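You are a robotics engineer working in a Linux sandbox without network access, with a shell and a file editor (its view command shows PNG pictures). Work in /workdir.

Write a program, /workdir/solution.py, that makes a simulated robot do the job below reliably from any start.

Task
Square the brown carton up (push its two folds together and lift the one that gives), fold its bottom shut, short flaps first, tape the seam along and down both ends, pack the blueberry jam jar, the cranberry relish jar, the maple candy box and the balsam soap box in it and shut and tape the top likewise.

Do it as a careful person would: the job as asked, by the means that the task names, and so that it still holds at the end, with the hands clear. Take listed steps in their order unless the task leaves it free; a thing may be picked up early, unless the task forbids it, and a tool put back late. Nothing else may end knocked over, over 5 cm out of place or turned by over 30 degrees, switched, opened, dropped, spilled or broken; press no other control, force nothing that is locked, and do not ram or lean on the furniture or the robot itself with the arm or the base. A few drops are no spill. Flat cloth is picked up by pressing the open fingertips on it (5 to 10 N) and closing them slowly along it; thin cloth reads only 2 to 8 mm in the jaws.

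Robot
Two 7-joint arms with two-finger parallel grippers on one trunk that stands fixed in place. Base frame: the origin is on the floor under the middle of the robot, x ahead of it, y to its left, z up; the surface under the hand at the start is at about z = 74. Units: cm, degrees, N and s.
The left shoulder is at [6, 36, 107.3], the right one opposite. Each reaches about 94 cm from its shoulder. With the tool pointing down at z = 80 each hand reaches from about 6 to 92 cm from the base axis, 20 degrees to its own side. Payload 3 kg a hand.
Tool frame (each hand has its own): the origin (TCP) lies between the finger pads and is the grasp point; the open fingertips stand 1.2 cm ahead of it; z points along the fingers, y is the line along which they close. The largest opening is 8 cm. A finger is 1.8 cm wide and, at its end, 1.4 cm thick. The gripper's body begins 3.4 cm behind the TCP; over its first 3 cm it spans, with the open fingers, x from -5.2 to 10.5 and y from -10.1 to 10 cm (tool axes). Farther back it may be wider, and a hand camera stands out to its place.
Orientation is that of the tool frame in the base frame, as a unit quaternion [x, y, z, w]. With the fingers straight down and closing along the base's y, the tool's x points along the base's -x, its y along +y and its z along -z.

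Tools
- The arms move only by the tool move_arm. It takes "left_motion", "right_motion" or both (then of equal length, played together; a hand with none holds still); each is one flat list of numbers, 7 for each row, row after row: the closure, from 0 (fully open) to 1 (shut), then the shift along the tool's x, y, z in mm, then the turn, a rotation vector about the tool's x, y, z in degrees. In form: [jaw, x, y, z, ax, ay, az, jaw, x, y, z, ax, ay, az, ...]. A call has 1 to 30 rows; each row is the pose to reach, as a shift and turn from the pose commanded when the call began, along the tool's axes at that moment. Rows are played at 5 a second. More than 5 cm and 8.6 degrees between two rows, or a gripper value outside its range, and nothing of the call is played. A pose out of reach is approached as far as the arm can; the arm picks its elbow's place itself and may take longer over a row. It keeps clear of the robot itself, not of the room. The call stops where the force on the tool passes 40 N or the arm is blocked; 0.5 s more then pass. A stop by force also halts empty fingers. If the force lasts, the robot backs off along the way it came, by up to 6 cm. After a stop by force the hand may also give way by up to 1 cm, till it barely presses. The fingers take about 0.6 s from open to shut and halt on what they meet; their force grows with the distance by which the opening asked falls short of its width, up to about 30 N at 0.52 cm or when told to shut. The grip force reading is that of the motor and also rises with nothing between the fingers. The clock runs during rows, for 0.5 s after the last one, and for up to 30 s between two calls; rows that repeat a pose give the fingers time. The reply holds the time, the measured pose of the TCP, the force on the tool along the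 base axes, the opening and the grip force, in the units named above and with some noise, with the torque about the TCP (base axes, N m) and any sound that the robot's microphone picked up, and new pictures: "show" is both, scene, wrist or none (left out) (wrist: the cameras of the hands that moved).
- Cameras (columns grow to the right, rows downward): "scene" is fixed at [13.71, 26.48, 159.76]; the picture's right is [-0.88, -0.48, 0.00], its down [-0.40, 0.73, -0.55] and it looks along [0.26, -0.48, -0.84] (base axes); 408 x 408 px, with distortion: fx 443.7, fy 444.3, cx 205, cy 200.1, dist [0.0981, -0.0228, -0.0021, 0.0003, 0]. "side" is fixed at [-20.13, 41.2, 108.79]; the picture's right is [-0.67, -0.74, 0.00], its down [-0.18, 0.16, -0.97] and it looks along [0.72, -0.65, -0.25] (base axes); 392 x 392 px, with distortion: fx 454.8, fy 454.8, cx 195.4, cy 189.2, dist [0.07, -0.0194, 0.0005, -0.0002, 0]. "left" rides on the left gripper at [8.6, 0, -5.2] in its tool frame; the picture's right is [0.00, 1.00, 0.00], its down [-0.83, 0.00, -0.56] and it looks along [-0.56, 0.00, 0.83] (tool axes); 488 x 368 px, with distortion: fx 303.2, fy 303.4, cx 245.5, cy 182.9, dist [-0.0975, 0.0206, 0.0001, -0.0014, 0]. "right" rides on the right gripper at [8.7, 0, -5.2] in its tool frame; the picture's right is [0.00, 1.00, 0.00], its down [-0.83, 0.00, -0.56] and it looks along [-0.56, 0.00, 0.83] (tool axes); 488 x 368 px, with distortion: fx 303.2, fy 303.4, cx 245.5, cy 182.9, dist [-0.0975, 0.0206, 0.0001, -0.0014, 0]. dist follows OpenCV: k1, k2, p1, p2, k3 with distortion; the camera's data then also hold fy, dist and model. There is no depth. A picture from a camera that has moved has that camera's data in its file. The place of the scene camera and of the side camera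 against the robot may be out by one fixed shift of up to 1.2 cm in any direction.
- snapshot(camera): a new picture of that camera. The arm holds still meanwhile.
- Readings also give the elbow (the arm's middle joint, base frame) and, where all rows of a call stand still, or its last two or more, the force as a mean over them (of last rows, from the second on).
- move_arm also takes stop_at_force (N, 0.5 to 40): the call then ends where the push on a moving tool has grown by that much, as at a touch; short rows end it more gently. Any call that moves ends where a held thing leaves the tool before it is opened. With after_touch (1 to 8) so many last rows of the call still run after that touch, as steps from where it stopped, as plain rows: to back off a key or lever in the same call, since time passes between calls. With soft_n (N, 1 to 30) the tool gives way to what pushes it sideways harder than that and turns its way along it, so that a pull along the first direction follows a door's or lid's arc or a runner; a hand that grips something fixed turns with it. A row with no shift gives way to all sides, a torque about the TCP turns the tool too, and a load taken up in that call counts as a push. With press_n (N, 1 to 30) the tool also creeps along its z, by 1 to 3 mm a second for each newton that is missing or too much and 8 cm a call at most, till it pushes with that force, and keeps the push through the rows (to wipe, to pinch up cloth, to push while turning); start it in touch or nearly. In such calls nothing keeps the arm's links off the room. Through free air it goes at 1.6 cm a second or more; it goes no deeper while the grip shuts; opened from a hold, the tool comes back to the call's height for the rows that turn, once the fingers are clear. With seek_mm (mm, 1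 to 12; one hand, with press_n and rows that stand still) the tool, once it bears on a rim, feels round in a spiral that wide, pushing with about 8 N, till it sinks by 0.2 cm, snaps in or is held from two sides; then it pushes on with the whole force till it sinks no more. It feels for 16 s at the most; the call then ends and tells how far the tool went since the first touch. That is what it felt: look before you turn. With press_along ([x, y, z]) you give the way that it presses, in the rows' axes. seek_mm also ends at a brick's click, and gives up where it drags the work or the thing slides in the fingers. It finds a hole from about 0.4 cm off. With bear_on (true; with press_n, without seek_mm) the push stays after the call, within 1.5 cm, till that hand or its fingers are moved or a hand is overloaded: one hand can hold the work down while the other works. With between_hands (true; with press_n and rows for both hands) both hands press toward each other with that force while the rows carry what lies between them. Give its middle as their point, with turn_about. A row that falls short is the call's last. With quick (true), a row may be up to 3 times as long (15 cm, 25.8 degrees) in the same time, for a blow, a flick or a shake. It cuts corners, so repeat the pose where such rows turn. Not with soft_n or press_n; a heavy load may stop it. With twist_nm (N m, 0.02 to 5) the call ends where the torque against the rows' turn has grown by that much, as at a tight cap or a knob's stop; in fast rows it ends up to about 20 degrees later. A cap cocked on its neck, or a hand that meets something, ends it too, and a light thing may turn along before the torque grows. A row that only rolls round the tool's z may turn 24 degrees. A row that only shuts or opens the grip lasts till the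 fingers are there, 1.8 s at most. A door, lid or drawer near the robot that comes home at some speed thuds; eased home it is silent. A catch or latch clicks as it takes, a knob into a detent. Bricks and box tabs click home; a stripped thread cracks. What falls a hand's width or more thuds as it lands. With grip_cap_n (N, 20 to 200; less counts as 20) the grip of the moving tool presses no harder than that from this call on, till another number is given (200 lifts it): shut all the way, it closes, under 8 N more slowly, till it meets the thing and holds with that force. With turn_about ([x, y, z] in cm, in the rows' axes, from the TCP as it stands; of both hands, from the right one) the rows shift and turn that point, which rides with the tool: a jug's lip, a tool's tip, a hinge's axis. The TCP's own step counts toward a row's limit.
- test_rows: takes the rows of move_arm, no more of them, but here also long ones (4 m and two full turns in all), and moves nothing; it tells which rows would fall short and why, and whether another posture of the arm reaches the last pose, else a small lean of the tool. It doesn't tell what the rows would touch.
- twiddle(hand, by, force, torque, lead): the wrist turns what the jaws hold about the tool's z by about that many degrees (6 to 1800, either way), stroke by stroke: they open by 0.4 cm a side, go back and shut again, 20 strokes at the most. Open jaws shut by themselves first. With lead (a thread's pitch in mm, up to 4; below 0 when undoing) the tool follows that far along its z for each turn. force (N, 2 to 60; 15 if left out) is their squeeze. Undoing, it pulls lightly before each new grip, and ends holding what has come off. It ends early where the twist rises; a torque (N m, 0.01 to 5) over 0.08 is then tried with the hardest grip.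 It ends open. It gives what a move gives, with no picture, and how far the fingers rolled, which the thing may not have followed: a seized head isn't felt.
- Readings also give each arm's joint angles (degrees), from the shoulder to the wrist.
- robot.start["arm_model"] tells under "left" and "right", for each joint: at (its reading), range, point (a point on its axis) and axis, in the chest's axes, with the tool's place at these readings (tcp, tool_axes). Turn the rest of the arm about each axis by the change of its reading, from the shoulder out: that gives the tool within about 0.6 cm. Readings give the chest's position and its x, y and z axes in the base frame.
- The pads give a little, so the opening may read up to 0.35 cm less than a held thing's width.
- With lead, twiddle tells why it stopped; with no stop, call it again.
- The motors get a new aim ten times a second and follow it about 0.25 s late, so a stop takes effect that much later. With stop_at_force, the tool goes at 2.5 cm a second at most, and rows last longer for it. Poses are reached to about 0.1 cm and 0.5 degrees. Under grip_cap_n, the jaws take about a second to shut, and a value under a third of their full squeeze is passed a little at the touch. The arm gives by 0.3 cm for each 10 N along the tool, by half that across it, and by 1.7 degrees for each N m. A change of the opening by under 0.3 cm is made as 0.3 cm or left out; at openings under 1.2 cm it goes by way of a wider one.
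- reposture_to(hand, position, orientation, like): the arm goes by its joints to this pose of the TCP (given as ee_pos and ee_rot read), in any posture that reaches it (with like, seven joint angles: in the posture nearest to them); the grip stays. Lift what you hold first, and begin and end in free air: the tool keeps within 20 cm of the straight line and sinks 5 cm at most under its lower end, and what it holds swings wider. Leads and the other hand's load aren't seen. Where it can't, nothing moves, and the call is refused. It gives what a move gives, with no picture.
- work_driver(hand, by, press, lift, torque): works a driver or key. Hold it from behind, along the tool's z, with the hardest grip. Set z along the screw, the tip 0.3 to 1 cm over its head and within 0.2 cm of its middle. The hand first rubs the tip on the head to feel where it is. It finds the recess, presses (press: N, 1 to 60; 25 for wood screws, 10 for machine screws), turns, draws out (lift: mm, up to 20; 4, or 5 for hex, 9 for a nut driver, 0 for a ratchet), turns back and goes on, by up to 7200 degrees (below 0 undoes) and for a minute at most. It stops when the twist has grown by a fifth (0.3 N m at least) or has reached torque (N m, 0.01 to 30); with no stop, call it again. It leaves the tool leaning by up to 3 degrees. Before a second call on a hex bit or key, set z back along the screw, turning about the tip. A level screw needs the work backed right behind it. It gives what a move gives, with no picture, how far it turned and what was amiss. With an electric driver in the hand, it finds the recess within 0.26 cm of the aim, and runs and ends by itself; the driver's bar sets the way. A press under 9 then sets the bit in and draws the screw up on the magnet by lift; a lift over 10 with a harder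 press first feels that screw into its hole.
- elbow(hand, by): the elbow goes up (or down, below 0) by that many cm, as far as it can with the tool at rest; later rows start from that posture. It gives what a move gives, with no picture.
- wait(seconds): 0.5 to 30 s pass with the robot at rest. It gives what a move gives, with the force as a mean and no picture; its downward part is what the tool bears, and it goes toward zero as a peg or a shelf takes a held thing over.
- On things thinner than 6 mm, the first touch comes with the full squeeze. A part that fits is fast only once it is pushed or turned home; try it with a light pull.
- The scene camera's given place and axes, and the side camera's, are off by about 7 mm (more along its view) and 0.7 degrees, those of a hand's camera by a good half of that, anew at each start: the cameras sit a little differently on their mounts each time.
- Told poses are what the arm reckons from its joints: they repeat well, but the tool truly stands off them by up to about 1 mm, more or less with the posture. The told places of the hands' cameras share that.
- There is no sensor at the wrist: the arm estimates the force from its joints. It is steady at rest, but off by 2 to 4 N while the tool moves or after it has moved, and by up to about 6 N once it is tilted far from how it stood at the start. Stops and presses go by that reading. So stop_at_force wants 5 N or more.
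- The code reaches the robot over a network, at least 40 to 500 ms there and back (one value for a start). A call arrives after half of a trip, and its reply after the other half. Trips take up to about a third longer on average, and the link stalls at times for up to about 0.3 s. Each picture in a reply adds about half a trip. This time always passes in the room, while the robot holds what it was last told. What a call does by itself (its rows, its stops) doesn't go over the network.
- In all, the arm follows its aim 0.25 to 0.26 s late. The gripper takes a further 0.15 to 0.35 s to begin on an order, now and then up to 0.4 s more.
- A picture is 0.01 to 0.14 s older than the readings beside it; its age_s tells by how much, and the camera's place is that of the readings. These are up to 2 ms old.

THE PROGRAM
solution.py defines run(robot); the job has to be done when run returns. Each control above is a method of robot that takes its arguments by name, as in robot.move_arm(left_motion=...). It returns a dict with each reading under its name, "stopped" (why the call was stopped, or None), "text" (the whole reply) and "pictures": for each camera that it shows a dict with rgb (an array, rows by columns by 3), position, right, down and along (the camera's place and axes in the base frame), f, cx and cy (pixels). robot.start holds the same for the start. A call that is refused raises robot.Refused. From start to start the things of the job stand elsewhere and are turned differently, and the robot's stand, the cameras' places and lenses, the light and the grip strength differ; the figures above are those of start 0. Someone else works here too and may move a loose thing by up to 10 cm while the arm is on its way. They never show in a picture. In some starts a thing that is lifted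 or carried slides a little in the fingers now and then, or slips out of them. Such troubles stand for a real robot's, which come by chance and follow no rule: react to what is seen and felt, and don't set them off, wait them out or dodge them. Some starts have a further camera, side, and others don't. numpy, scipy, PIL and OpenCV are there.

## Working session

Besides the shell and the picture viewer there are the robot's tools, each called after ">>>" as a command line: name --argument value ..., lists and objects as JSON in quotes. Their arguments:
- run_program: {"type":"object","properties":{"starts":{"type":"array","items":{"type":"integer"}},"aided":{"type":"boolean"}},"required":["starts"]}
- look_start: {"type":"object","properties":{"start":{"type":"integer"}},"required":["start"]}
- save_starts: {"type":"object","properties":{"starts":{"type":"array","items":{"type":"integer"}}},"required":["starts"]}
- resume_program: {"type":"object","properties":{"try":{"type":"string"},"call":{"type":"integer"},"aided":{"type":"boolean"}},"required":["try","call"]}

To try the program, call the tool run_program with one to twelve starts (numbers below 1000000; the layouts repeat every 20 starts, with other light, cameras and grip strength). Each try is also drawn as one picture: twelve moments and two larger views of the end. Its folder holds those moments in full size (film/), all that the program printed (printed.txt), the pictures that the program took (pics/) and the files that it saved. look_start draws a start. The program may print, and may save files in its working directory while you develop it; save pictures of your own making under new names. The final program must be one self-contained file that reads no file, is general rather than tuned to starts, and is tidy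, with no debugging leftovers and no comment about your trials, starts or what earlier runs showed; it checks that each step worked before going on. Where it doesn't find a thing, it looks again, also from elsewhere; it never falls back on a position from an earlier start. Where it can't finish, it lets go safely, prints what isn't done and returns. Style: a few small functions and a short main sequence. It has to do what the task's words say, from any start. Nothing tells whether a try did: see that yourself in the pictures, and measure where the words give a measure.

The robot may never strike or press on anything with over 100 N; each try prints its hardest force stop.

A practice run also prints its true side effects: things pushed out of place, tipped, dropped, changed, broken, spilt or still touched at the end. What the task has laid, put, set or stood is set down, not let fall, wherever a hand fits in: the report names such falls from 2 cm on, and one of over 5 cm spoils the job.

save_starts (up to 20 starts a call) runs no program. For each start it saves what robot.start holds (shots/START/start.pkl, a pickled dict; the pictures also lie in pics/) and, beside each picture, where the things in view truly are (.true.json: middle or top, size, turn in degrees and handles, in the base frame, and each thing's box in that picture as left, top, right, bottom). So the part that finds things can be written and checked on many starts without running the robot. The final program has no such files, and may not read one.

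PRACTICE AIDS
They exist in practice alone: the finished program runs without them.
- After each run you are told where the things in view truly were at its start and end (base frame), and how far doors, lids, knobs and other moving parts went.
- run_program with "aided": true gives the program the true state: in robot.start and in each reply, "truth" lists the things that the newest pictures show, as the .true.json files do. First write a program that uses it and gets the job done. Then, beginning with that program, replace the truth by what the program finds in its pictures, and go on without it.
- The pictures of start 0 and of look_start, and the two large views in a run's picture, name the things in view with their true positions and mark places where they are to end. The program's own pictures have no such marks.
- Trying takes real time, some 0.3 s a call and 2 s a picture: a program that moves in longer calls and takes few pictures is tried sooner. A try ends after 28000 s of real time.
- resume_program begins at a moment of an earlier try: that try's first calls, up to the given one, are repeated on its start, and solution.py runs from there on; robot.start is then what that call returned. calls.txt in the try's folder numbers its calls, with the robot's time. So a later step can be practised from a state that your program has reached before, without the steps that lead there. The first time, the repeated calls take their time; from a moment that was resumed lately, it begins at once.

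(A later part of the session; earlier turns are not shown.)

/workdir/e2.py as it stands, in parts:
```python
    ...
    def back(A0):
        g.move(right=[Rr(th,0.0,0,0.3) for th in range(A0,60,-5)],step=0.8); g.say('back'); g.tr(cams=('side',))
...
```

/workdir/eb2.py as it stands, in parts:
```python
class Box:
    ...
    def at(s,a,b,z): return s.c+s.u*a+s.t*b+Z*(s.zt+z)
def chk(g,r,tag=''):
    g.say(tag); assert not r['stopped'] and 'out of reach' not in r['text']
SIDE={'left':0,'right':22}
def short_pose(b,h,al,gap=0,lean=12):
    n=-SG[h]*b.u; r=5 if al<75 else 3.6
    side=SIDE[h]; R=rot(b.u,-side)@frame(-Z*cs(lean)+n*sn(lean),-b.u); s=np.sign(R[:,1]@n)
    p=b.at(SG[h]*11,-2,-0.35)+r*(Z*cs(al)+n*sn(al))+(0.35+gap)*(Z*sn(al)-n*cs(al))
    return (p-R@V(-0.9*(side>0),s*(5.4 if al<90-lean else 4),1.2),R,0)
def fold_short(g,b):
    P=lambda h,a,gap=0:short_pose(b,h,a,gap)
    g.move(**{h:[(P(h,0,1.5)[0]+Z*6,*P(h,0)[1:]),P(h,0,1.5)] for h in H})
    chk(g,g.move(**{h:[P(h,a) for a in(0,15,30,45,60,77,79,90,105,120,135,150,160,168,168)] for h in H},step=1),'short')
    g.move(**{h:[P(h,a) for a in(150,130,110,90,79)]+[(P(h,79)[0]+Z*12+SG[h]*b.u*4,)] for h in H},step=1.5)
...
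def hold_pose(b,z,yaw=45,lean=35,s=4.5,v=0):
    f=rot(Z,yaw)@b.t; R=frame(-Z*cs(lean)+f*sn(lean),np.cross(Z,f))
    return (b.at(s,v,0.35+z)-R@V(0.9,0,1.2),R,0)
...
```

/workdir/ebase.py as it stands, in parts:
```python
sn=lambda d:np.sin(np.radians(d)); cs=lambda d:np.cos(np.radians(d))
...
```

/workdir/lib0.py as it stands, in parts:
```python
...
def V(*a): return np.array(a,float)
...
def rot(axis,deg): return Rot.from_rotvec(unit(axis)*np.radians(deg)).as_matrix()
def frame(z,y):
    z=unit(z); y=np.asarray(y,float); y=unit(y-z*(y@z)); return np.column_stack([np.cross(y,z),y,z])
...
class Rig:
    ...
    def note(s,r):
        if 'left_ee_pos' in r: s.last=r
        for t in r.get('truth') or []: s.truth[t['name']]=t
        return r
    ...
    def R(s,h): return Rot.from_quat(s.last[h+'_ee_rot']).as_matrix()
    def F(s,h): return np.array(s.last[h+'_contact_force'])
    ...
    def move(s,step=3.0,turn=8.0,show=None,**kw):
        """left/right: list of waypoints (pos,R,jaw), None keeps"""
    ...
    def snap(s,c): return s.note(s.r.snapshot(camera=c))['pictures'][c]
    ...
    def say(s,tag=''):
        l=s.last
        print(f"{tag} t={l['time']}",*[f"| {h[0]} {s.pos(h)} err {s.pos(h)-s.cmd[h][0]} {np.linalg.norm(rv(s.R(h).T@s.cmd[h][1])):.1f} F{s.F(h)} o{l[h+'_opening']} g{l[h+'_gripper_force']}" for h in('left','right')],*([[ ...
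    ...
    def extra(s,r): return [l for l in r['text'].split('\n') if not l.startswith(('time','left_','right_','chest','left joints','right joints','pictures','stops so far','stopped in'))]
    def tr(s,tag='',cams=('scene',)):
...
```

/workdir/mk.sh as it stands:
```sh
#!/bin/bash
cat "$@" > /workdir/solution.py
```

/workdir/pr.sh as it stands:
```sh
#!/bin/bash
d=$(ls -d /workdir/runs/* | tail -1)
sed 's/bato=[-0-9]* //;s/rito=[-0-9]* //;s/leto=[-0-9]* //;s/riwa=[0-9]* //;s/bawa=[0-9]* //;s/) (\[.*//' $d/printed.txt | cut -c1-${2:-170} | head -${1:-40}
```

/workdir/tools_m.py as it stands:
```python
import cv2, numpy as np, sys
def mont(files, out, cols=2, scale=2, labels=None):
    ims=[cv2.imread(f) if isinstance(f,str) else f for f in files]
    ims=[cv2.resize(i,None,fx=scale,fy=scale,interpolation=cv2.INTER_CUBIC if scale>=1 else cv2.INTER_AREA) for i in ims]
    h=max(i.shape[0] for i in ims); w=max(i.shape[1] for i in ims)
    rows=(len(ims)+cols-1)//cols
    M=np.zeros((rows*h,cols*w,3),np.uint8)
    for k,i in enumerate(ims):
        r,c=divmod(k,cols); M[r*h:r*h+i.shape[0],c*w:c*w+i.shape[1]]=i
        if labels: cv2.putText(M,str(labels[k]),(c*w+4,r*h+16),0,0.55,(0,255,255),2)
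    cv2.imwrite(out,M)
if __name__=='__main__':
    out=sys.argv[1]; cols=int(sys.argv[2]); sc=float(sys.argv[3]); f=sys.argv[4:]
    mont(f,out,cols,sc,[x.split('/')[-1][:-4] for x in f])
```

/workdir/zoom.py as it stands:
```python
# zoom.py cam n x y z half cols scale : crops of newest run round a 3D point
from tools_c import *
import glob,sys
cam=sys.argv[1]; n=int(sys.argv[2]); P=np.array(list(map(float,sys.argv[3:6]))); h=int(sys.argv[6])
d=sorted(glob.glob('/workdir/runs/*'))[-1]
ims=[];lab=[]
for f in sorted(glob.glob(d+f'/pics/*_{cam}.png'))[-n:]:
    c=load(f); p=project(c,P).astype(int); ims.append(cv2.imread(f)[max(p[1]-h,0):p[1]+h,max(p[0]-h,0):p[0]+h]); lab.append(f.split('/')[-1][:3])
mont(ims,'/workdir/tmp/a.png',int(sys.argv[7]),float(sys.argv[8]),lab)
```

>>> resume_program --try "038_start14" --call 146 --aided true

```text
start 14: the program ran to its end; ended at 405 s after 53 calls; force stops 0; side effects: balsam soap box was let fall 2 cm into its place; picture: runs/041_start14/film.png
truly, at the start (base frame, cm): brown carton middle [47.6, -17.6, 74.2], turned -94.0 degrees; blueberry jam jar middle [63.4, 6.1, 76.8], turned 159.0 degrees; brown carton inside top [42.7, -17.3, 81.8], turned -94.0 degrees; cranberry relish jar middle [64.2, 14.7, 76.8], turned -90.0 degrees; maple candy box middle [42.0, 3.3, 75.5], turned -137.0 degrees; balsam soap box middle [44.9, 17.2, 75.5], turned -153.0 degrees; brown carton back wall middle [46.5, -32.6, 75.1], turned to 178.0 degrees (shut 90.0, open 0.0); brown carton back bottom flap middle [37.1, -31.9, 75.1], turned to 0.0 degrees (shut 90.0, open 0.0); brown carton right wall middle [46.2, -36.1, 74.4], turned to 2.0 degrees (shut 90.0, open 0.0); brown carton back top flap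 middle [55.8, -33.3, 75.1], turned to 0.0 degrees (shut 90.0, open 0.0); brown carton right bottom flap middle [37.2, -35.4, 74.4], turned to -0.0 degrees (shut 90.0, open 0.0); brown carton left wall middle [47.9, -14.1, 74.8], turned to 2.0 degrees (shut 90.0, open 0.0); brown carton front bottom flap middle [38.3, -16.9, 74.2], turned to 0.0 degrees (shut 90.0, open 0.0); brown carton left bottom flap middle [38.9, -13.4, 74.8], turned to 0.0 degrees (shut 90.0, open 0.0); brown carton right top flap middle [55.2, -36.8, 74.4], turned to -0.0 degrees (shut 90.0, open 0.0); brown carton front top flap middle [57.0, -18.3, 74.2], turned to 0.0 degrees (shut 90.0, open 0.0)
truly, at the end (base frame, cm): brown carton middle [50.9, -29.0, 79.7], turned -114.0 degrees; blueberry jam jar middle [40.9, -24.9, 77.2], turned 136.0 degrees; brown carton inside top [43.9, -26.0, 74.8], turned -114.0 degrees; cranberry relish jar middle [47.0, -27.6, 77.2], turned 68.0 degrees; maple candy box middle [41.9, -32.6, 76.2], turned 166.0 degrees; balsam soap box middle [49.0, -20.5, 76.2], turned 151.0 degrees; brown carton left top flap middle [49.8, -12.3, 85.2], turned to -86.1 degrees (shut 90.0, open 0.0); brown carton front top flap middle [54.4, -30.6, 85.6], turned to -85.2 degrees (shut 90.0, open 0.0); brown carton left wall middle [48.3, -15.8, 79.7], turned to 89.4 degrees (shut 90.0, open 0.0); brown carton back top flap middle [33.3, -21.5, 85.5], turned to -86.7 degrees (shut 90.0, open 0.0); brown carton back wall middle [36.8, -23.0, 79.7], turned to 90.6 degrees (shut 90.0, open 0.0); brown carton left bottom flap middle [46.8, -19.3, 74.6], turned to 89.8 degrees (shut 90.0, open 0.0); brown carton front bottom flap middle [47.4, -27.5, 74.2], turned to 90.1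 degrees (shut 90.0, open 0.0); brown carton right top flap middle [37.9, -39.8, 85.1], turned to -86.8 degrees (shut 90.0, open 0.0); brown carton back bottom flap middle [40.3, -24.5, 74.2], turned to 90.1 degrees (shut 90.0, open 0.0); brown carton right wall middle [39.4, -36.3, 79.7], turned to 89.4 degrees (shut 90.0, open 0.0)
truly, parts that move: brown carton back wall turns from 90 (shut) to 0 (open) degrees: 178 at the start, 90.6 to 178 on the way, 90.6 at the end; brown carton back bottom flap turns from 90 (shut) to 0 (open) degrees: 0 at the start, 0 to 90.2 on the way, 90.1 at the end; brown carton right wall turns from 90 (shut) to 0 (open) degrees: 2 at the start, 2 to 89.4 on the way, 89.4 at the end; brown carton back top flap turns from 90 (shut) to 0 (open) degrees: 0 at the start, -161.5 to 0.8 on the way, -86.7 at the end; brown carton right bottom flap turns from 90 (shut) to 0 (open) degrees: -0 at the start, -0 to 89.9 on the way, 89.8 at the end; brown carton left wall turns from 90 (shut) to 0 (open) degrees: 2 at the start, 2 to 89.4 on the way, 89.4 at the end; brown carton front bottom flap turns from 90 (shut) to 0 (open) degrees: 0 at the start, 0 to 90.2 on the way, 90.1 at the end; brown carton left bottom flap turns from 90 (shut) to 0 (open) degrees: 0 at the start, 0 to 89.9 on the way, 89.8 at the end
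6, 77.2], 0), ('maple candy box', [41.3, -32.2, 79.0], 37), ('balsam soap box', [44.9, 17.2, 75.5], 0)]
out t=379.5 | l [ 43.81 -32.32  96.  ] err [0.07 0.02 0.  ] 0.4 F[-0.7 -1.3 -0.9] o5.79 g0.0 | r [ 48.03 -51.94 103.96] err [0.01 0.01 0.  ] 0.0 F[ 1.   0.2 -1.3] o7.19 g0.1 [40, 48, 28, 70, -10, 57, 40] [-4, -15, -16, 140, -5, 55, -17]
 babo=90 bato=-87 bawa=91 frbo=90 frto=-85 leto=-86 lewa=89 ribo=90 rito=-87 riwa=89 ([50.9, -29.0, 79.7], -114.0, 90) ([43.9, -26.0, 74.8], -114.0)
-0.2588190451025207
at t=386.7 | l [47.65 18.65 76.97] err [0.03 0.07 0.07] 0.4 F[-0.4 -0.7  2. ] o7.59 g0.2 | r [ 48.   -51.97 103.97] err [-0.02 -0.02  0.01] 0.0 F[ 0.6 -1.2 -0.9] o7.19 g0.1 [-6, 33, 21, 126, 14, 51, 30] [-4, -15, -16, 140, -5, 55, -17]
held t=390.1 | l [47.67 18.65 76.98] err [0.05 0.07 0.08] 0.4 F[-0.7 -0.1  1.6] o4.77 g20.4 | r [ 48.02 -51.96 103.97] err [ 0.   -0.01  0.01] 0.0 F[ 0.7 -1.2 -1. ] o7.19 g0.0 [-6, 32, 21, 126, 14, 51, 30] [-4, -15, -16, 140, -5, 55, -17]
over t=397.0 | l [ 48.34 -21.84  84.31] err [0.06 0.05 0.01] 0.2 F[-0.7 -1.3 -1.9] o4.77 g20.5 | r [ 48.03 -51.95 103.97] err [0.01 0.   0.01] 0.0 F[ 0.  -1.6 -1. ] o7.19 g0.0 [40, 54, 24, 73, -34, 69, 49] [-4, -15, -16, 140, -5, 55, -17]
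 babo=90 bato=-87 bawa=91 frbo=90 frto=-85 lebo=90 leto=-86 lewa=89 ribo=90 riwa=89 ([50.9, -29.0, 79.7], -114.0, 90) ([43.9, -26.0, 74.8], -114.0)
down t=399.2 | l [ 48.35 -21.86  82.28] err [ 0.07  0.03 -0.02] 0.2 F[-1.2 -1.4 -1. ] o4.77 g20.6 | r [ 48.02 -51.94 103.98] err [0.   0.01 0.02] 0.0 F[ 0.  -1.5 -1.1] o7.19 g0.1 [41, 56, 24, 72, -35, 68, 50] [-4, -15, -16, 140, -5, 55, -17]
 babo=90 bato=-87 bawa=91 frbo=90 frto=-85 lebo=90 leto=-86 lewa=89 ribo=90 riwa=89 ([50.9, -29.0, 79.7], -114.0, 90) ([43.9, -26.0, 74.8], -114.0)
[('blueberry jam jar', [40.9, -24.9, 77.2], 0), ('cranberry relish jar', [47.0, -27.6, 77.2], 0), ('maple candy box', [41.9, -32.6, 76.2], 0), ('balsam soap box', [47.3, -20.6, 79.2], 41)]
out t=404.1 | l [ 48.3  -21.89  96.  ] err [ 0.02 -0.    0.  ] 0.2 F[-0.4 -1.2  0.1] o5.79 g0.1 | r [ 48.02 -51.94 103.97] err [0.   0.01 0.01] 0.0 F[-0.4 -1.6 -1. ] o7.19 g0.0 [39, 46, 27, 70, -31, 80, 46] [-4, -15, -16, 140, -5, 55, -17]
 babo=90 bato=-87 bawa=91 frbo=90 frto=-85 lebo=90 leto=-86 lewa=89 rito=-87 riwa=89 ([50.9, -29.0, 79.7], -114.0, 90) ([43.9, -26.0, 74.8], -114.0)
end babo=90 bato=-87 bawa=91 frbo=90 frto=-85 lebo=90 leto=-86 lewa=89 ribo=90 rito=-87 riwa=89 ([50.9, -29.0, 79.7], -114.0, 90) ([43.9, -26.0, 74.8], -114.0)
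```

```bash
cd /workdir && grep -E "^(pre|90|160|back|at|held|down|\[)" runs/041_start14/printed.txt | sed 's/err[^F]*F/F/g' | cut -c1-230; python3 zoom.py scene 6 44 -26 80 110 3 2
```

```text
pre t=289.1 | l [ 39.8  -22.32  92.99] F[ 0.1 -0.4  0.1] o7.28 g0.2 | r [ 47.63 -29.93  92.94] F[-1.  -1.  -1.1] o7.19 g0.0 [37, 27, 26, 111, -58, 33, 81] [7, 12, -6, 125, 17, 81, 16]
90 t=293.7 | l [ 32.71 -19.22  87.19] F[1.5 0.5 3.8] o7.28 g0.0 | r [ 55.29 -33.22  87.13] F[-1.7  0.2  2. ] o7.19 g0.0 [42, 26, 23, 121, -69, 28, 99] [4, 29, -7, 108, 16, 82, 12]
160 t=297.2 | l [ 34.89 -20.21  82.07] F[-4.   0.7  0.5] o7.28 g0.1 | r [ 52.91 -32.24  81.97] F[ 3.4 -4.1 -1.5] o7.19 g0.0 [44, 35, 19, 115, -76, 27, 102] [5, 31, -6, 114, 18, 74, 11]
back t=300.2 | l [ 33.24 -19.4   88.87] F[ 0.5 -2.1  0.2] o7.28 g0.0 | r [ 54.73 -33.01  88.82] F[-0.7 -1.1 -2.1] o7.19 g0.1 [41, 24, 24, 121, -66, 29, 95] [4, 26, -7, 109, 16, 83, 13]
at t=308.3 | l [63.34  6.12 79.84] F[-1.1 -2.1  1.7] o7.99 g0.0 | r [ 48.01 -51.96 103.97] F[ 0.2 -1.4 -1.9] o7.19 g0.0 [9, 49, 21, 88, -9, 62, 30] [-4, -15, -16, 140, -5, 55, -17]
held t=311.7 | l [63.44  6.12 79.93] F[-0.1 -1.1  1.9] o5.02 g19.5 | r [ 48.01 -51.96 103.96] F[ 0.3 -1.4 -1.9] o7.19 g0.0 [9, 49, 21, 87, -9, 62, 30] [-4, -15, -16, 140, -5, 55, -17]
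down t=320.8 | l [ 40.89 -24.93  80.31] F[-1.  -0.8 -1. ] o5.02 g19.5 | r [ 48.02 -51.96 103.96] F[-1.2 -0.8 -2.1] o7.19 g0.2 [39, 60, 28, 69, -16, 70, 41] [-4, -15, -16, 140, -5, 55, -17]
[('blueberry jam jar', [40.9, -24.9, 77.2], 0), ('cranberry relish jar', [64.2, 14.7, 76.8], 0), ('maple candy box', [42.0, 3.3, 75.5], 0), ('balsam soap box', [44.9, 17.2, 75.5], 0)]
at t=332.6 | l [64.29 14.68 79.89] F[-1.3 -0.8  0.9] o8.01 g0.1 | r [ 48.03 -51.94 103.96] F[-1.  -2.2 -2.4] o7.19 g0.2 [3, 45, 19, 94, -9, 60, 24] [-4, -15, -16, 140, -5, 55, -17]
held t=336.0 | l [64.3  14.7  79.89] F[-1.8  0.   1.5] o4.99 g19.4 | r [ 48.02 -51.94 103.96] F[-1.2 -2.1 -2.3] o7.19 g0.1 [3, 45, 19, 94, -9, 60, 24] [-4, -15, -16, 140, -5, 55, -17]
down t=347.8 | l [ 46.89 -27.52  80.62] F[-0.9  0.3 -1.1] o4.95 g17.3 | r [ 48.02 -51.95 103.96] F[-0.5 -0.5 -2.2] o7.19 g0.0 [28, 61, 41, 82, -66, 46, -109] [-4, -15, -16, 140, -5, 55, -17]
[('blueberry jam jar', [40.9, -24.9, 77.2], 0), ('cranberry relish jar', [47.0, -27.6, 77.2], 0), ('maple candy box', [42.0, 3.3, 75.5], 0), ('balsam soap box', [44.9, 17.2, 75.5], 0)]
at t=362.9 | l [44.82  5.94 76.99] F[-2.5 -0.6  0. ] o7.44 g0.3 | r [ 48.02 -51.94 103.97] F[ 0.4 -0.2 -1.2] o7.19 g0.2 [4, 33, 25, 128, 31, 39, 42] [-4, -15, -16, 140, -5, 55, -17]
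held t=366.0 | l [44.8   5.92 76.99] F[-2.5 -0.8  0. ] o4.88 g19.6 | r [ 48.02 -51.94 103.97] F[ 0.3 -0.2 -1.2] o7.19 g0.0 [4, 33, 25, 128, 31, 39, 42] [-4, -15, -16, 140, -5, 55, -17]
down t=374.7 | l [ 43.79 -32.31  82.34] F[-1.9 -0.8 -0.1] o4.88 g19.9 | r [ 48.02 -51.94 103.97] F[ 0.7 -0.1 -1.3] o7.19 g0.1 [41, 60, 26, 71, -13, 45, 39] [-4, -15, -16, 140, -5, 55, -17]
[('blueberry jam jar', [40.9, -24.9, 77.2], 0), ('cranberry relish jar', [47.0, -27.6, 77.2], 0), ('maple candy box', [41.3, -32.2, 79.0], 37), ('balsam soap box', [44.9, 17.2, 75.5], 0)]
at t=386.7 | l [47.65 18.65 76.97] F[-0.4 -0.7  2. ] o7.59 g0.2 | r [ 48.   -51.97 103.97] F[ 0.6 -1.2 -0.9] o7.19 g0.1 [-6, 33, 21, 126, 14, 51, 30] [-4, -15, -16, 140, -5, 55, -17]
held t=390.1 | l [47.67 18.65 76.98] F[-0.7 -0.1  1.6] o4.77 g20.4 | r [ 48.02 -51.96 103.97] F[ 0.7 -1.2 -1. ] o7.19 g0.0 [-6, 32, 21, 126, 14, 51, 30] [-4, -15, -16, 140, -5, 55, -17]
down t=399.2 | l [ 48.35 -21.86  82.28] F[-1.2 -1.4 -1. ] o4.77 g20.6 | r [ 48.02 -51.94 103.98] F[ 0.  -1.5 -1.1] o7.19 g0.1 [41, 56, 24, 72, -35, 68, 50] [-4, -15, -16, 140, -5, 55, -17]
[('blueberry jam jar', [40.9, -24.9, 77.2], 0), ('cranberry relish jar', [47.0, -27.6, 77.2], 0), ('maple candy box', [41.9, -32.6, 76.2], 0), ('balsam soap box', [47.3, -20.6, 79.2], 41)]
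```

View /workdir/tmp/a.png

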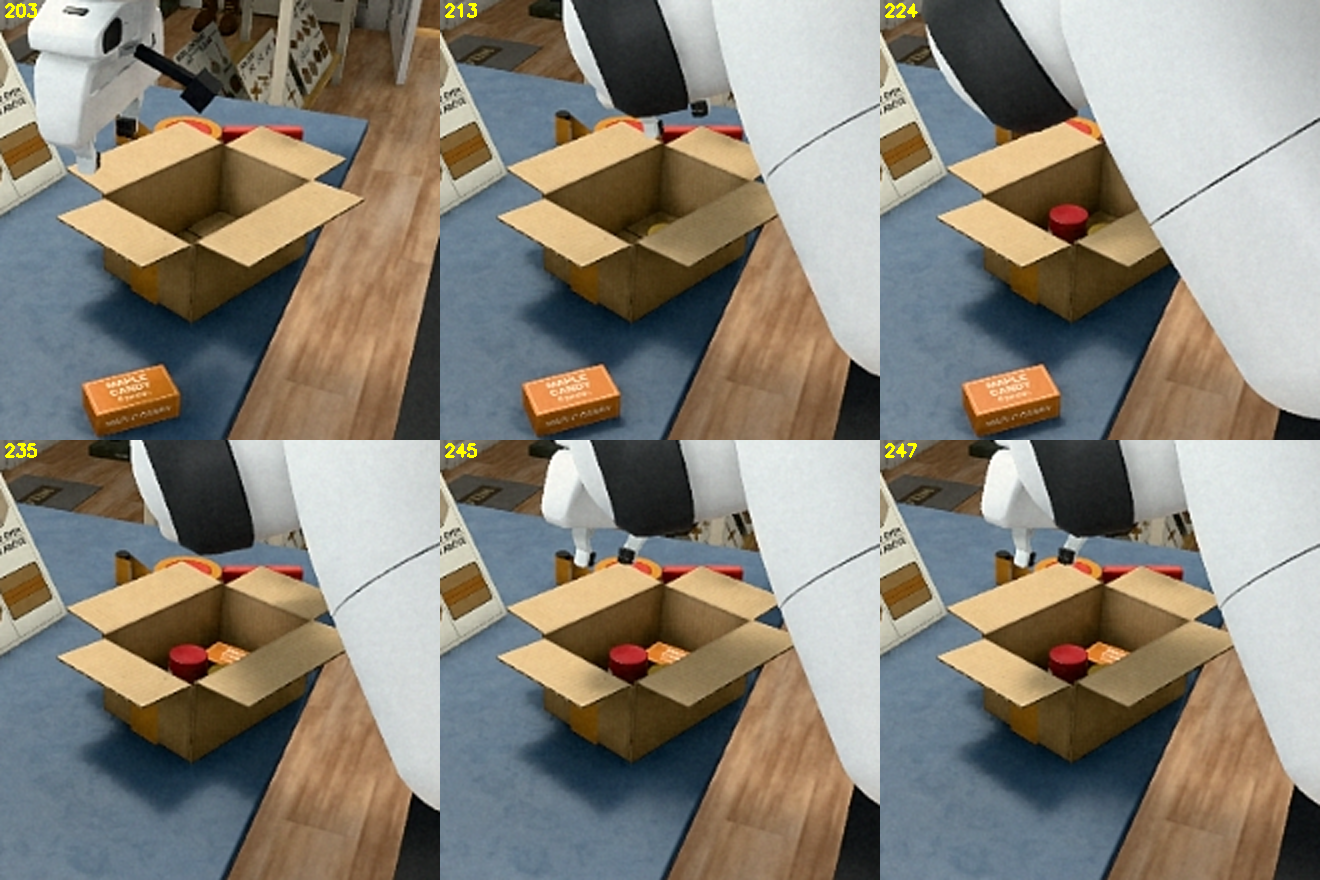

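```bash
cd /workdir; tail -1 runs/041_start14/calls.txt
cat > e23.py <<'E'
def flap_pose(b,kind,h,al,side,gap=0,lean=None):
    """side +1: fingers on the outer face, -1: on the inner face"""
    if kind=='long':
        n=-SG[h]*b.t; L=lean or {'left':28,'right':40}[h]; P=b.at({'left':3,'right':-4}[h],SG[h]*7.5,0); R=frame(-Z*cs(L)+n*sn(L),-b.u); w=0.9; jaw=0; x=R[:,0]
    else:
        n=-SG[h]*b.u; L=lean or 40; P=b.at(SG[h]*11,0,-0.35); R=rot(b.u,-SIDE[h]*0.6)@frame(-Z*cs(L)+n*sn(L),-b.u); w=1.4; jaw=1; x=R[:,1]
    d=Z*cs(al)+n*sn(al); e=side*(Z*sn(al)-n*cs(al)); back=-R[:,2]
    r=6.5 if back@e<0 else 6.5-2*min(1,back@e*1.5)
    k=w*abs(x@e)
    if back@e<0: k=(w-(7.6-r)*(back@e))/(back@d)
    return (P+r*d+(k+gap+0.35*(side>0))*e-1.2*R[:,2],R,jaw)
def run(robot):
    g=Rig(robot); b=Box((43.9,-26.0),-114,85.45)
    def play(kind,W,tag,**kw):
        r=g.move(**{h:[flap_pose(b,kind,h,*w) for w in W] for h in H},**kw); g.say(tag); g.tr('  ',('side',)); assert not r['stopped'] and not g.extra(r)
    kind='short'; P={h:flap_pose(b,kind,h,-90,1,0.5) for h in H}
    chk(g,g.move(**{h:[(b.at(SG[h]*25,0,10),*P[h][1:]),(P[h][0]+SG[h]*b.u*4,),P[h]] for h in H}),'pre'); g.tr('',('side','scene'))
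    play(kind,[(a,1) for a in range(-90,1,10)],'0',step=1)
    play(kind,[(a,1) for a in range(10,41,10)],'40',step=1)
    play(kind,[(a,1) for a in range(30,-21,-10)],'back',step=1.5)
    chk(g,g.move(**{h:[(g.cmd[h][0]+Z*6,)] for h in H}))
    fold_short(g,b); g.tr('short',('side','scene'))
    kind='long'; P={h:flap_pose(b,kind,h,-90,1,0.5) for h in H}
    chk(g,g.move(**{h:[(b.at(SG[h]*12,SG[h]*14,10),*P[h][1:]),(P[h][0]+SG[h]*b.t*3.5+Z*8,),(P[h][0]+SG[h]*b.t*3.5,),P[h]] for h in H}),'pre'); g.tr('',('side','scene'))
    play(kind,[(a,1) for a in range(-90,-39,10)],'-40',step=1)
    play(kind,[(a,1) for a in range(-30,31,10)],'30',step=1)
    play(kind,[(a,1) for a in (40,50,60,70,80,88,96,96)],'96',step=0.8)
    p=g.cmd['left'][0]
    chk(g,g.move(left=[(p+Z*3,),hold_pose(b,2.5,-25,50,6,-1),hold_pose(b,-1.0,-25,50,6,-0.3)],step=1,turn=6),'hold')
    p=g.cmd['right'][0]
    chk(g,g.move(right=[(p+Z*3+b.t,),(p+Z*8+b.t*8,)],step=2)); g.tr('',('side','scene'))
E
./mk.sh lib0.py ebase.py eb2.py e23.py
```

```text
199 405.2 s snapshot
```

>>> resume_program --try "041_start14" --call 199 --aided true

```text
start 14: the program crashed; ended at 446 s after 24 calls; force stops 1, the hardest at 49 N; side effects: gift carton back top is still touched; gift carton front top is still touched; picture: runs/042_start14/film.png
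truly, at the start (base frame, cm): brown carton middle [47.6, -17.6, 74.2], turned -94.0 degrees; blueberry jam jar middle [63.4, 6.1, 76.8], turned 159.0 degrees; brown carton inside top [42.7, -17.3, 81.8], turned -94.0 degrees; cranberry relish jar middle [64.2, 14.7, 76.8], turned -90.0 degrees; maple candy box middle [42.0, 3.3, 75.5], turned -137.0 degrees; balsam soap box middle [44.9, 17.2, 75.5], turned -153.0 degrees; brown carton back wall middle [46.5, -32.6, 75.1], turned to 178.0 degrees (shut 90.0, open 0.0); brown carton back bottom flap middle [37.1, -31.9, 75.1], turned to 0.0 degrees (shut 90.0, open 0.0); brown carton right wall middle [46.2, -36.1, 74.4], turned to 2.0 degrees (shut 90.0, open 0.0); brown carton back top flap middle [55.8, -33.3, 75.1], turned to 0.0 degrees (shut 90.0, open 0.0); brown carton right bottom flap middle [37.2, -35.4, 74.4], turned to -0.0 degrees (shut 90.0, open 0.0); brown carton left wall middle [47.9, -14.1, 74.8], turned to 2.0 degrees (shut 90.0, open 0.0); brown carton front bottom flap middle [38.3, -16.9, 74.2], turned to 0.0 degrees (shut 90.0, open 0.0); brown carton left bottom flap middle [38.9, -13.4, 74.8], turned to 0.0 degrees (shut 90.0, open 0.0); brown carton right top flap middle [55.2, -36.8, 74.4], turned to -0.0 degrees (shut 90.0, open 0.0); brown carton front top flap middle [57.0, -18.3, 74.2], turned to 0.0 degrees (shut 90.0, open 0.0)
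truly, at the end (base frame, cm): brown carton middle [50.8, -28.7, 79.7], turned -113.0 degrees; blueberry jam jar middle [40.7, -24.6, 77.2], turned 136.0 degrees; brown carton inside top [43.7, -25.6, 74.8], turned -113.0 degrees; cranberry relish jar middle [46.9, -27.3, 77.2], turned 69.0 degrees; maple candy box middle [42.1, -32.5, 76.2], turned 167.0 degrees; brown carton front top flap middle [49.8, -28.2, 89.0], turned to 16.5 degrees (shut 90.0, open 0.0); brown carton back top flap middle [38.0, -23.3, 88.8], turned to 22.8 degrees (shut 90.0, open 0.0); brown carton right top flap middle [40.8, -32.5, 85.2], turned to 85.0 degrees (shut 90.0, open 0.0); brown carton left top flap middle [46.6, -18.9, 85.5], turned to 81.4 degrees (shut 90.0, open 0.0); brown carton back wall middle [36.6, -22.7, 79.7], turned to 90.5 degrees (shut 90.0, open 0.0); brown carton right wall middle [39.3, -36.0, 79.7], turned to 89.4 degrees (shut 90.0, open 0.0); brown carton left wall middle [48.1, -15.4, 79.7], turned to 89.4 degrees (shut 90.0, open 0.0); brown carton front bottom flap middle [47.3, -27.2, 74.2], turned to 90.1 degrees (shut 90.0, open 0.0); brown carton back bottom flap middle [40.1, -24.2, 74.2], turned to 90.1 degrees (shut 90.0, open 0.0); brown carton right bottom flap middle [40.8, -32.5, 74.5], turned to 89.7 degrees (shut 90.0, open 0.0); brown carton left bottom flap middle [46.6, -18.9, 74.5], turned to 89.7 degrees (shut 90.0, open 0.0)
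truly, parts that move: brown carton back wall turns from 90 (shut) to 0 (open) degrees: 178 at the start, 90.5 to 178 on the way, 90.5 at the end; brown carton back bottom flap turns from 90 (shut) to 0 (open) degrees: 0 at the start, 0 to 90.2 on the way, 90.1 at the end; brown carton right wall turns from 90 (shut) to 0 (open) degrees: 2 at the start, 2 to 89.4 on the way, 89.4 at the end; brown carton back top flap turns from 90 (shut) to 0 (open) degrees: 0 at the start, -161.5 to 22.8 on the way, 22.8 at the end; brown carton right bottom flap turns from 90 (shut) to 0 (open) degrees: -0 at the start, -0 to 89.9 on the way, 89.7 at the end; brown carton left wall turns from 90 (shut) to 0 (open) degrees: 2 at the start, 2 to 89.4 on the way, 89.4 at the end; brown carton front bottom flap turns from 90 (shut) to 0 (open) degrees: 0 at the start, 0 to 90.2 on the way, 90.1 at the end; brown carton left bottom flap turns from 90 (shut) to 0 (open) degrees: 0 at the start, 0 to 89.9 on the way, 89.7 at the end
2.63  81.7 ] err [-0.07  0.19  0.03] 0.2 F[-0.7 -1.   0.6] o8.01 g0.0 | r [ 59.04 -28.37  82.84] err [ 0.02 -0.02  0.03] 0.2 F[-0.8 -0.3 -2.9] o8.01 g0.1 [42, 37, 28, 114, -78, 34, 107] [5, 39, -3, 99, 19, 80, 16]
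 babo=90 bato=-86 bawa=91 frbo=90 frto=-85 lebo=90 leto=80 lewa=89 ribo=90 rito=85 riwa=89 ([51.3, -29.1, 79.7], -114.0, 90) ([44.3, -26.0, 74.8], -114.0)
-40 t=440.6 | l [ 30.41 -23.21  90.58] err [-0.03  0.08  0.06] 0.2 F[ 0.  -0.8 -1.6] o7.99 g0.0 | r [ 57.84 -27.88  90.56] err [ 0.07 -0.08  0.01] 0.1 F[ 1.2 -1.8 -2.9] o8.01 g0.1 [38, 28, 34, 116, -65, 36, 94] [6, 29, -3, 102, 18, 86, 19]
   babo=90 bato=-42 bawa=91 frbo=90 frto=-38 lebo=90 leto=80 lewa=89 ribo=90 rito=85 riwa=89 ([51.3, -29.1, 79.7], -114.0, 90) ([44.3, -26.0, 74.8], -114.0)
30 t=444.0 | l [ 35.76 -26.03  91.17] err [-0.95  0.05  0.35] 0.5 F[-19.1   7.3   7.5] o8.01 g0.2 | r [ 52.37 -25.48  91.21] err [ 0.82 -0.45  0.61] 0.7 F[ 21.6 -10.4   3.1] o8.01 g0.0 [36, 34, 34, 106, -64, 39, 87] [8, 20, -2, 115, 19, 81, 20]
   babo=90 bato=21 bawa=90 frbo=90 frto=16 lebo=90 leto=80 lewa=89 ribo=90 rito=85 riwa=89 ([50.8, -28.8, 79.7], -114.0, 90) ([43.8, -25.7, 74.8], -114.0)
STOP stopped in row 4 (left hand): the force on the tool passed its limit at 49 N (the readings are from after the stop); the commanded pose is now the measured one []
96 t=445.8 | l [ 35.66 -26.58  91.17] err [0. 0. 0.] 0.0 F[-5.   2.5  1.4] o8.01 g0.0 | r [ 52.27 -25.45  91.1 ] err [0. 0. 0.] 0.0 F[ 5.  -3.7 -0.6] o8.01 g0.0 [37, 35, 34, 105, -63, 40, 87] [8, 20, -2, 116, 19, 80, 20]
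   babo=90 bato=23 bawa=90 frbo=90 frto=16 lebo=90 leto=81 lewa=89 ribo=90 rito=85 riwa=89 ([50.8, -28.7, 79.7], -113.0, 90) ([43.7, -25.6, 74.8], -113.0)
Traceback (most recent call last):
  File "solution.py", line 257, in run
    play(kind,[(a,1) for a in (40,50,60,70,80,88,96,96)],'96',step=0.8)
    ~~~~^^^^^^^^^^^^^^^^^^^^^^^^^^^^^^^^^^^^^^^^^^^^^^^^^^^^^^^^^^^^^^^
  File "solution.py", line 245, in play
    r=g.move(**{h:[flap_pose(b,kind,h,*w) for w in W] for h in H},**kw); g.say(tag); g.tr('  ',('side',)); assert not r['stopped'] and not g.extra(r)
                                                                                                                  ^^^^^^^^^^^^^^^^^^^^^^^^^^^^^^^^^^^
AssertionError
```

```bash
cd /workdir && ./pr.sh 40 260 | sed 's/err[^F]*F/F/g;s/babo=90//;s/frbo=90//;s/lebo=90//;s/ribo=90//'
```

```text
pre t=408.9 | l [51.72 -8.93 81.81] F[2.2 6.4 2.3] o0.0 g18.8 | r [ 36.55 -43.01  81.75] F[-4.2 -6.5 -1.8] o0.0 g20.0 [-8, 52, 49, 112, 9, 26, -5] [3, 8, -31, 158, 61, 52, -54]
   frto=-85  lewa=89  ([51.0, -28.9, 79.7], -114.0, 90
0 t=414.4 | l [ 49.26 -13.99  90.67] F[-2.8  0.9  2.4] o0.0 g19.8 | r [ 38.68 -38.21  90.57] F[-2.  -1.2 -1.7] o0.0 g19.7 [-5, 43, 53, 112, 12, 30, 2] [6, -13, -27, 163, 48, 50, -30]
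     frto=-85  lewa=89  ([51.0, -28.9, 79.7], -114.0, 90
40 t=417.0 | l [ 47.72 -17.41  89.85] F[-1.   0.6  1.4] o0.0 g19.4 | r [ 40.3  -34.61  89.82] F[ 0.3 -0.2 -0.8] o0.0 g19.5 [0, 45, 51, 109, 11, 28, 5] [10, -11, -24, 162, 56, 47, -30]
     frto=-85  lewa=89  ([51.0, -28.9, 79.7], -114.0, 90
back t=419.4 | l [ 50.08 -12.15  90.63] F[-0.7 -2.4  2.7] o0.0 g19.7 | r [ 37.85 -39.97  90.54] F[-0.9  1.2 -3.1] o0.0 g19.8 [-8, 43, 54, 113, 11, 31, 1] [3, -14, -28, 163, 45, 52, -31]
     frto=-85  lewa=89  ([51.0, -28.9, 79.7], -114.0, 90
 t=421.0 | l [ 50.13 -12.1   96.61] F[-1.7 -0.7  1.4] o0.0 g19.5 | r [ 37.93 -39.97  96.53] F[-0.5  0.3 -4. ] o0.0 g20.1 [-12, 37, 59, 113, 13, 36, 4] [0, -25, -27, 162, 35, 57, -18]
short t=428.2 | l [ 47.61 -12.51  82.02] F[-3.  -6.   0.4] o8.01 g0.0 | r [ 35.84 -37.59  82.36] F[ 2.7  4.6 -1.1] o8.01 g0.0 [16, 41, 33, 110, -18, 32, 32] [3, 1, -11, 161, 29, 40, -8]
short   frto=-85  lewa=89  ([51.0, -28.9, 79.7], -114.0, 90
pre t=436.6 | l [ 29.31 -22.63  81.7 ] F[-0.7 -1.   0.6] o8.01 g0.0 | r [ 59.04 -28.37  82.84] F[-0.8 -0.3 -2.9] o8.01 g0.1 [42, 37, 28, 114, -78, 34, 107] [5, 39, -3, 99, 19, 80, 16]
   frto=-85  lewa=89  ([51.3, -29.1, 79.7], -114.0, 90
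-40 t=440.6 | l [ 30.41 -23.21  90.58] F[ 0.  -0.8 -1.6] o7.99 g0.0 | r [ 57.84 -27.88  90.56] F[ 1.2 -1.8 -2.9] o8.01 g0.1 [38, 28, 34, 116, -65, 36, 94] [6, 29, -3, 102, 18, 86, 19]
     frto=-38  lewa=89  ([51.3, -29.1, 79.7], -114.0, 90
30 t=444.0 | l [ 35.76 -26.03  91.17] F[-19.1   7.3   7.5] o8.01 g0.2 | r [ 52.37 -25.48  91.21] F[ 21.6 -10.4   3.1] o8.01 g0.0 [36, 34, 34, 106, -64, 39, 87] [8, 20, -2, 115, 19, 81, 20]
     frto=16  lewa=89  ([50.8, -28.8, 79.7], -114.0, 90
STOP stopped in row 4 (left hand): the force on the tool passed its limit at 49 N (the readings are from after the stop); the commanded pose is now the measured one []
96 t=445.8 | l [ 35.66 -26.58  91.17] F[-5.   2.5  1.4] o8.01 g0.0 | r [ 52.27 -25.45  91.1 ] F[ 5.  -3.7 -0.6] o8.01 g0.0 [37, 35, 34, 105, -63, 40, 87] [8, 20, -2, 116, 19, 80, 20]
     frto=16  lewa=89  ([50.8, -28.7, 79.7], -113.0, 90
Traceback (most recent call last):
  File "solution.py", line 257, in run
    play(kind,[(a,1) for a in (40,50,60,70,80,88,96,96)],'96',step=0.8)
    ~~~~^^^^^^^^^^^^^^^^^^^^^^^^^^^^^^^^^^^^^^^^^^^^^^^^^^^^^^^^^^^^^^^
  File "solution.py", line 245, in play
    r=g.move(**{h:[flap_pose(b,kind,h,*w) for w in W] for h in H},**kw); g.say(tag); g.tr('  ',('side',)); assert not r['stopped'] and not g.extra(r)
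                                                                                                                  ^^^^^^^^^^^^^^^^^^^^^^^^^^^^^^^^^^^
AssertionError
```

```bash
cd /workdir && sed -n '200,216p' runs/042_start14/calls.txt | tr '\n' ';'; python3 - <<'E'
s=open('e23.py').read().split('def run')[0]
s+='''
def run(robot):
    g=Rig(robot); g.joints=False; b=Box((43.9,-26.0),-114,85.25)
    P=lambda h,a,gap=0:short_pose(b,h,a,gap)
    def tr(tag):
        g.truth={}; g.snap('side'); g.snap('scene'); T=g.truth
        print(tag,[T.get(f'brown carton {h} top flap',{}).get('now') for h in H],[round(g.F(h)@b.u,1) for h in H],[(n[:5],round((V(*t['centre'])-b.c)@b.u,1)) for n,t in T.items() if n.endswith('box')])
    g.move(**{h:[(P(h,0,1.5)[0]+Z*6,*P(h,0)[1:]),P(h,0,1.5)] for h in H}); tr('start')
    g.move(**{h:[P(h,a) for a in(0,15,30,45,60,77,79,90)] for h in H},step=1); tr(90)
    for top,dw in((150,0),(164,0),(164,12),(172,0),(180,0)):
        r=g.move(**{h:[P(h,a) for a in(105,120,135,145,top,top)] for h in H},step=1)
        if dw: g.note(robot.wait(seconds=dw))
        tr(top)
        g.move(**{h:[P(h,a) for a in(150,130,110,90,79,70)] for h in H},step=1.5); tr('  rest')
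        g.move(**{h:[P(h,a) for a in(77,79,90)] for h in H},step=1)
'''
open('e24.py','w').write(s)
E
./mk.sh lib0.py ebase.py eb2.py e24.py
```

```text
200 408.9 s move_arm;201 409.4 s snapshot;202 409.9 s snapshot;203 414.4 s move_arm;204 414.7 s snapshot;205 417.0 s move_arm;206 417.2 s snapshot;207 419.4 s move_arm;208 419.6 s snapshot;209 421.0 s move_arm;210 423.0 s move_arm;211 428.2 s move_arm;212 431.8 s move_arm;213 432.0 s snapshot;214 432.4 s snapshot;215 436.6 s move_arm;216 436.9 s snapshot;
```

>>> resume_program --try "042_start14" --call 209 --aided true

```text
start 14: the program ran to its end; ended at 479 s after 42 calls; force stops 0; side effects: none; picture: runs/043_start14/film.png
truly, at the start (base frame, cm): brown carton middle [47.6, -17.6, 74.2], turned -94.0 degrees; blueberry jam jar middle [63.4, 6.1, 76.8], turned 159.0 degrees; brown carton inside top [42.7, -17.3, 81.8], turned -94.0 degrees; cranberry relish jar middle [64.2, 14.7, 76.8], turned -90.0 degrees; maple candy box middle [42.0, 3.3, 75.5], turned -137.0 degrees; balsam soap box middle [44.9, 17.2, 75.5], turned -153.0 degrees; brown carton back wall middle [46.5, -32.6, 75.1], turned to 178.0 degrees (shut 90.0, open 0.0); brown carton back bottom flap middle [37.1, -31.9, 75.1], turned to 0.0 degrees (shut 90.0, open 0.0); brown carton right wall middle [46.2, -36.1, 74.4], turned to 2.0 degrees (shut 90.0, open 0.0); brown carton back top flap middle [55.8, -33.3, 75.1], turned to 0.0 degrees (shut 90.0, open 0.0); brown carton right bottom flap middle [37.2, -35.4, 74.4], turned to -0.0 degrees (shut 90.0, open 0.0); brown carton left wall middle [47.9, -14.1, 74.8], turned to 2.0 degrees (shut 90.0, open 0.0); brown carton front bottom flap middle [38.3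, -16.9, 74.2], turned to 0.0 degrees (shut 90.0, open 0.0); brown carton left bottom flap middle [38.9, -13.4, 74.8], turned to 0.0 degrees (shut 90.0, open 0.0); brown carton right top flap middle [55.2, -36.8, 74.4], turned to -0.0 degrees (shut 90.0, open 0.0); brown carton front top flap middle [57.0, -18.3, 74.2], turned to 0.0 degrees (shut 90.0, open 0.0)
truly, at the end (base frame, cm): brown carton middle [50.9, -29.1, 79.7], turned -114.0 degrees; blueberry jam jar middle [40.9, -25.0, 77.1], turned 136.0 degrees; brown carton inside top [43.9, -26.0, 74.8], turned -114.0 degrees; cranberry relish jar middle [47.0, -27.7, 77.1], turned 68.0 degrees; maple candy box middle [42.2, -32.8, 76.2], turned 167.0 degrees; balsam soap box middle [48.5, -20.7, 76.2], turned 150.0 degrees; brown carton left top flap middle [47.9, -17.0, 81.3], turned to 160.3 degrees (shut 90.0, open 0.0); brown carton right top flap middle [39.8, -35.1, 81.3], turned to 160.9 degrees (shut 90.0, open 0.0); brown carton left wall middle [48.4, -15.8, 79.7], turned to 89.4 degrees (shut 90.0, open 0.0); brown carton right wall middle [39.3, -36.2, 79.7], turned to 89.4 degrees (shut 90.0, open 0.0); brown carton left bottom flap middle [46.9, -19.3, 74.5], turned to 89.7 degrees (shut 90.0, open 0.0); brown carton right bottom flap middle [40.8, -32.7, 74.5], turned to 89.6 degrees (shut 90.0, open 0.0); brown carton back wall middle [36.8, -23.0, 79.7], turned to 90.6 degrees (shut 90.0, open 0.0); brown carton back top flap middle [33.3, -21.4, 85.5], turned to -86.7 degrees (shut 90.0, open 0.0); brown carton back bottom flap middle [40.3, -24.5, 74.2], turned to 90.0 degrees (shut 90.0, open 0.0); brown carton front bottom flap middle [47.4, -27.5, 74.2], turned to 90.0 degrees (shut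 90.0, open 0.0)
truly, parts that move: brown carton back wall turns from 90 (shut) to 0 (open) degrees: 178 at the start, 90.6 to 178 on the way, 90.6 at the end; brown carton back bottom flap turns from 90 (shut) to 0 (open) degrees: 0 at the start, 0 to 90.1 on the way, 90 at the end; brown carton right wall turns from 90 (shut) to 0 (open) degrees: 2 at the start, 2 to 89.4 on the way, 89.4 at the end; brown carton back top flap turns from 90 (shut) to 0 (open) degrees: 0 at the start, -86.7 to 0 on the way, -86.7 at the end; brown carton right bottom flap turns from 90 (shut) to 0 (open) degrees: -0 at the start, -0 to 89.8 on the way, 89.6 at the end; brown carton left wall turns from 90 (shut) to 0 (open) degrees: 2 at the start, 2 to 89.4 on the way, 89.4 at the end; brown carton front bottom flap turns from 90 (shut) to 0 (open) degrees: 0 at the start, 0 to 90.1 on the way, 90 at the end; brown carton left bottom flap turns from 90 (shut) to 0 (open) degrees: 0 at the start, 0 to 89.8 on the way, 89.7 at the end
start [9.3, 8.8] [np.float64(2.2), np.float64(0.7)] [('maple', np.float64(6.7)), ('balsa', np.float64(-7.1))]
90 [85.6, 84.9] [np.float64(-0.0), np.float64(3.8)] [('maple', np.float64(6.7)), ('balsa', np.float64(-7.1))]
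150 [137.8, 143.5] [np.float64(5.1), np.float64(-2.5)] [('maple', np.float64(6.7)), ('balsa', np.float64(-7.1))]
  rest [69.9, 71.7] [np.float64(1.2), np.float64(0.5)] [('maple', np.float64(6.7)), ('balsa', np.float64(-7.1))]
164 [151.5, 159.0] [np.float64(5.3), np.float64(-2.5)] [('maple', np.float64(6.7)), ('balsa', np.float64(-7.1))]
  rest [79.8, 86.6] [np.float64(0.9), np.float64(1.1)] [('maple', np.float64(6.7)), ('balsa', np.float64(-7.1))]
164 [152.7, 160.3] [np.float64(6.2), np.float64(-2.0)] [('maple', np.float64(6.7)), ('balsa', np.float64(-7.1))]
  rest [90.9, 97.6] [np.float64(2.3), np.float64(1.6)] [('maple', np.float64(6.7)), ('balsa', np.float64(-7.1))]
172 [160.2, 160.7] [np.float64(7.5), np.float64(-9.7)] [('maple', np.float64(6.8)), ('balsa', np.float64(-6.8))]
  rest [94.0, 160.3] [np.float64(0.9), np.float64(0.9)] [('maple', np.float64(6.8)), ('balsa', np.float64(-6.8))]
180 [160.4, 161.1] [np.float64(20.3), np.float64(-23.3)] [('maple', np.float64(6.9)), ('balsa', np.float64(-6.7))]
  rest [160.3, 160.9] [np.float64(1.1), np.float64(0.3)] [('maple', np.float64(6.9)), ('balsa', np.float64(-6.7))]
```

```bash
cd /workdir
python3 tools_m.py tmp/a.png 4 0.8 shots/{0,3,6,9,11,13,15,19}/pics/000_left.png shots/{0,3,6,9,11,13,15,19}/pics/000_right.png
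```

```text
(no output)
```

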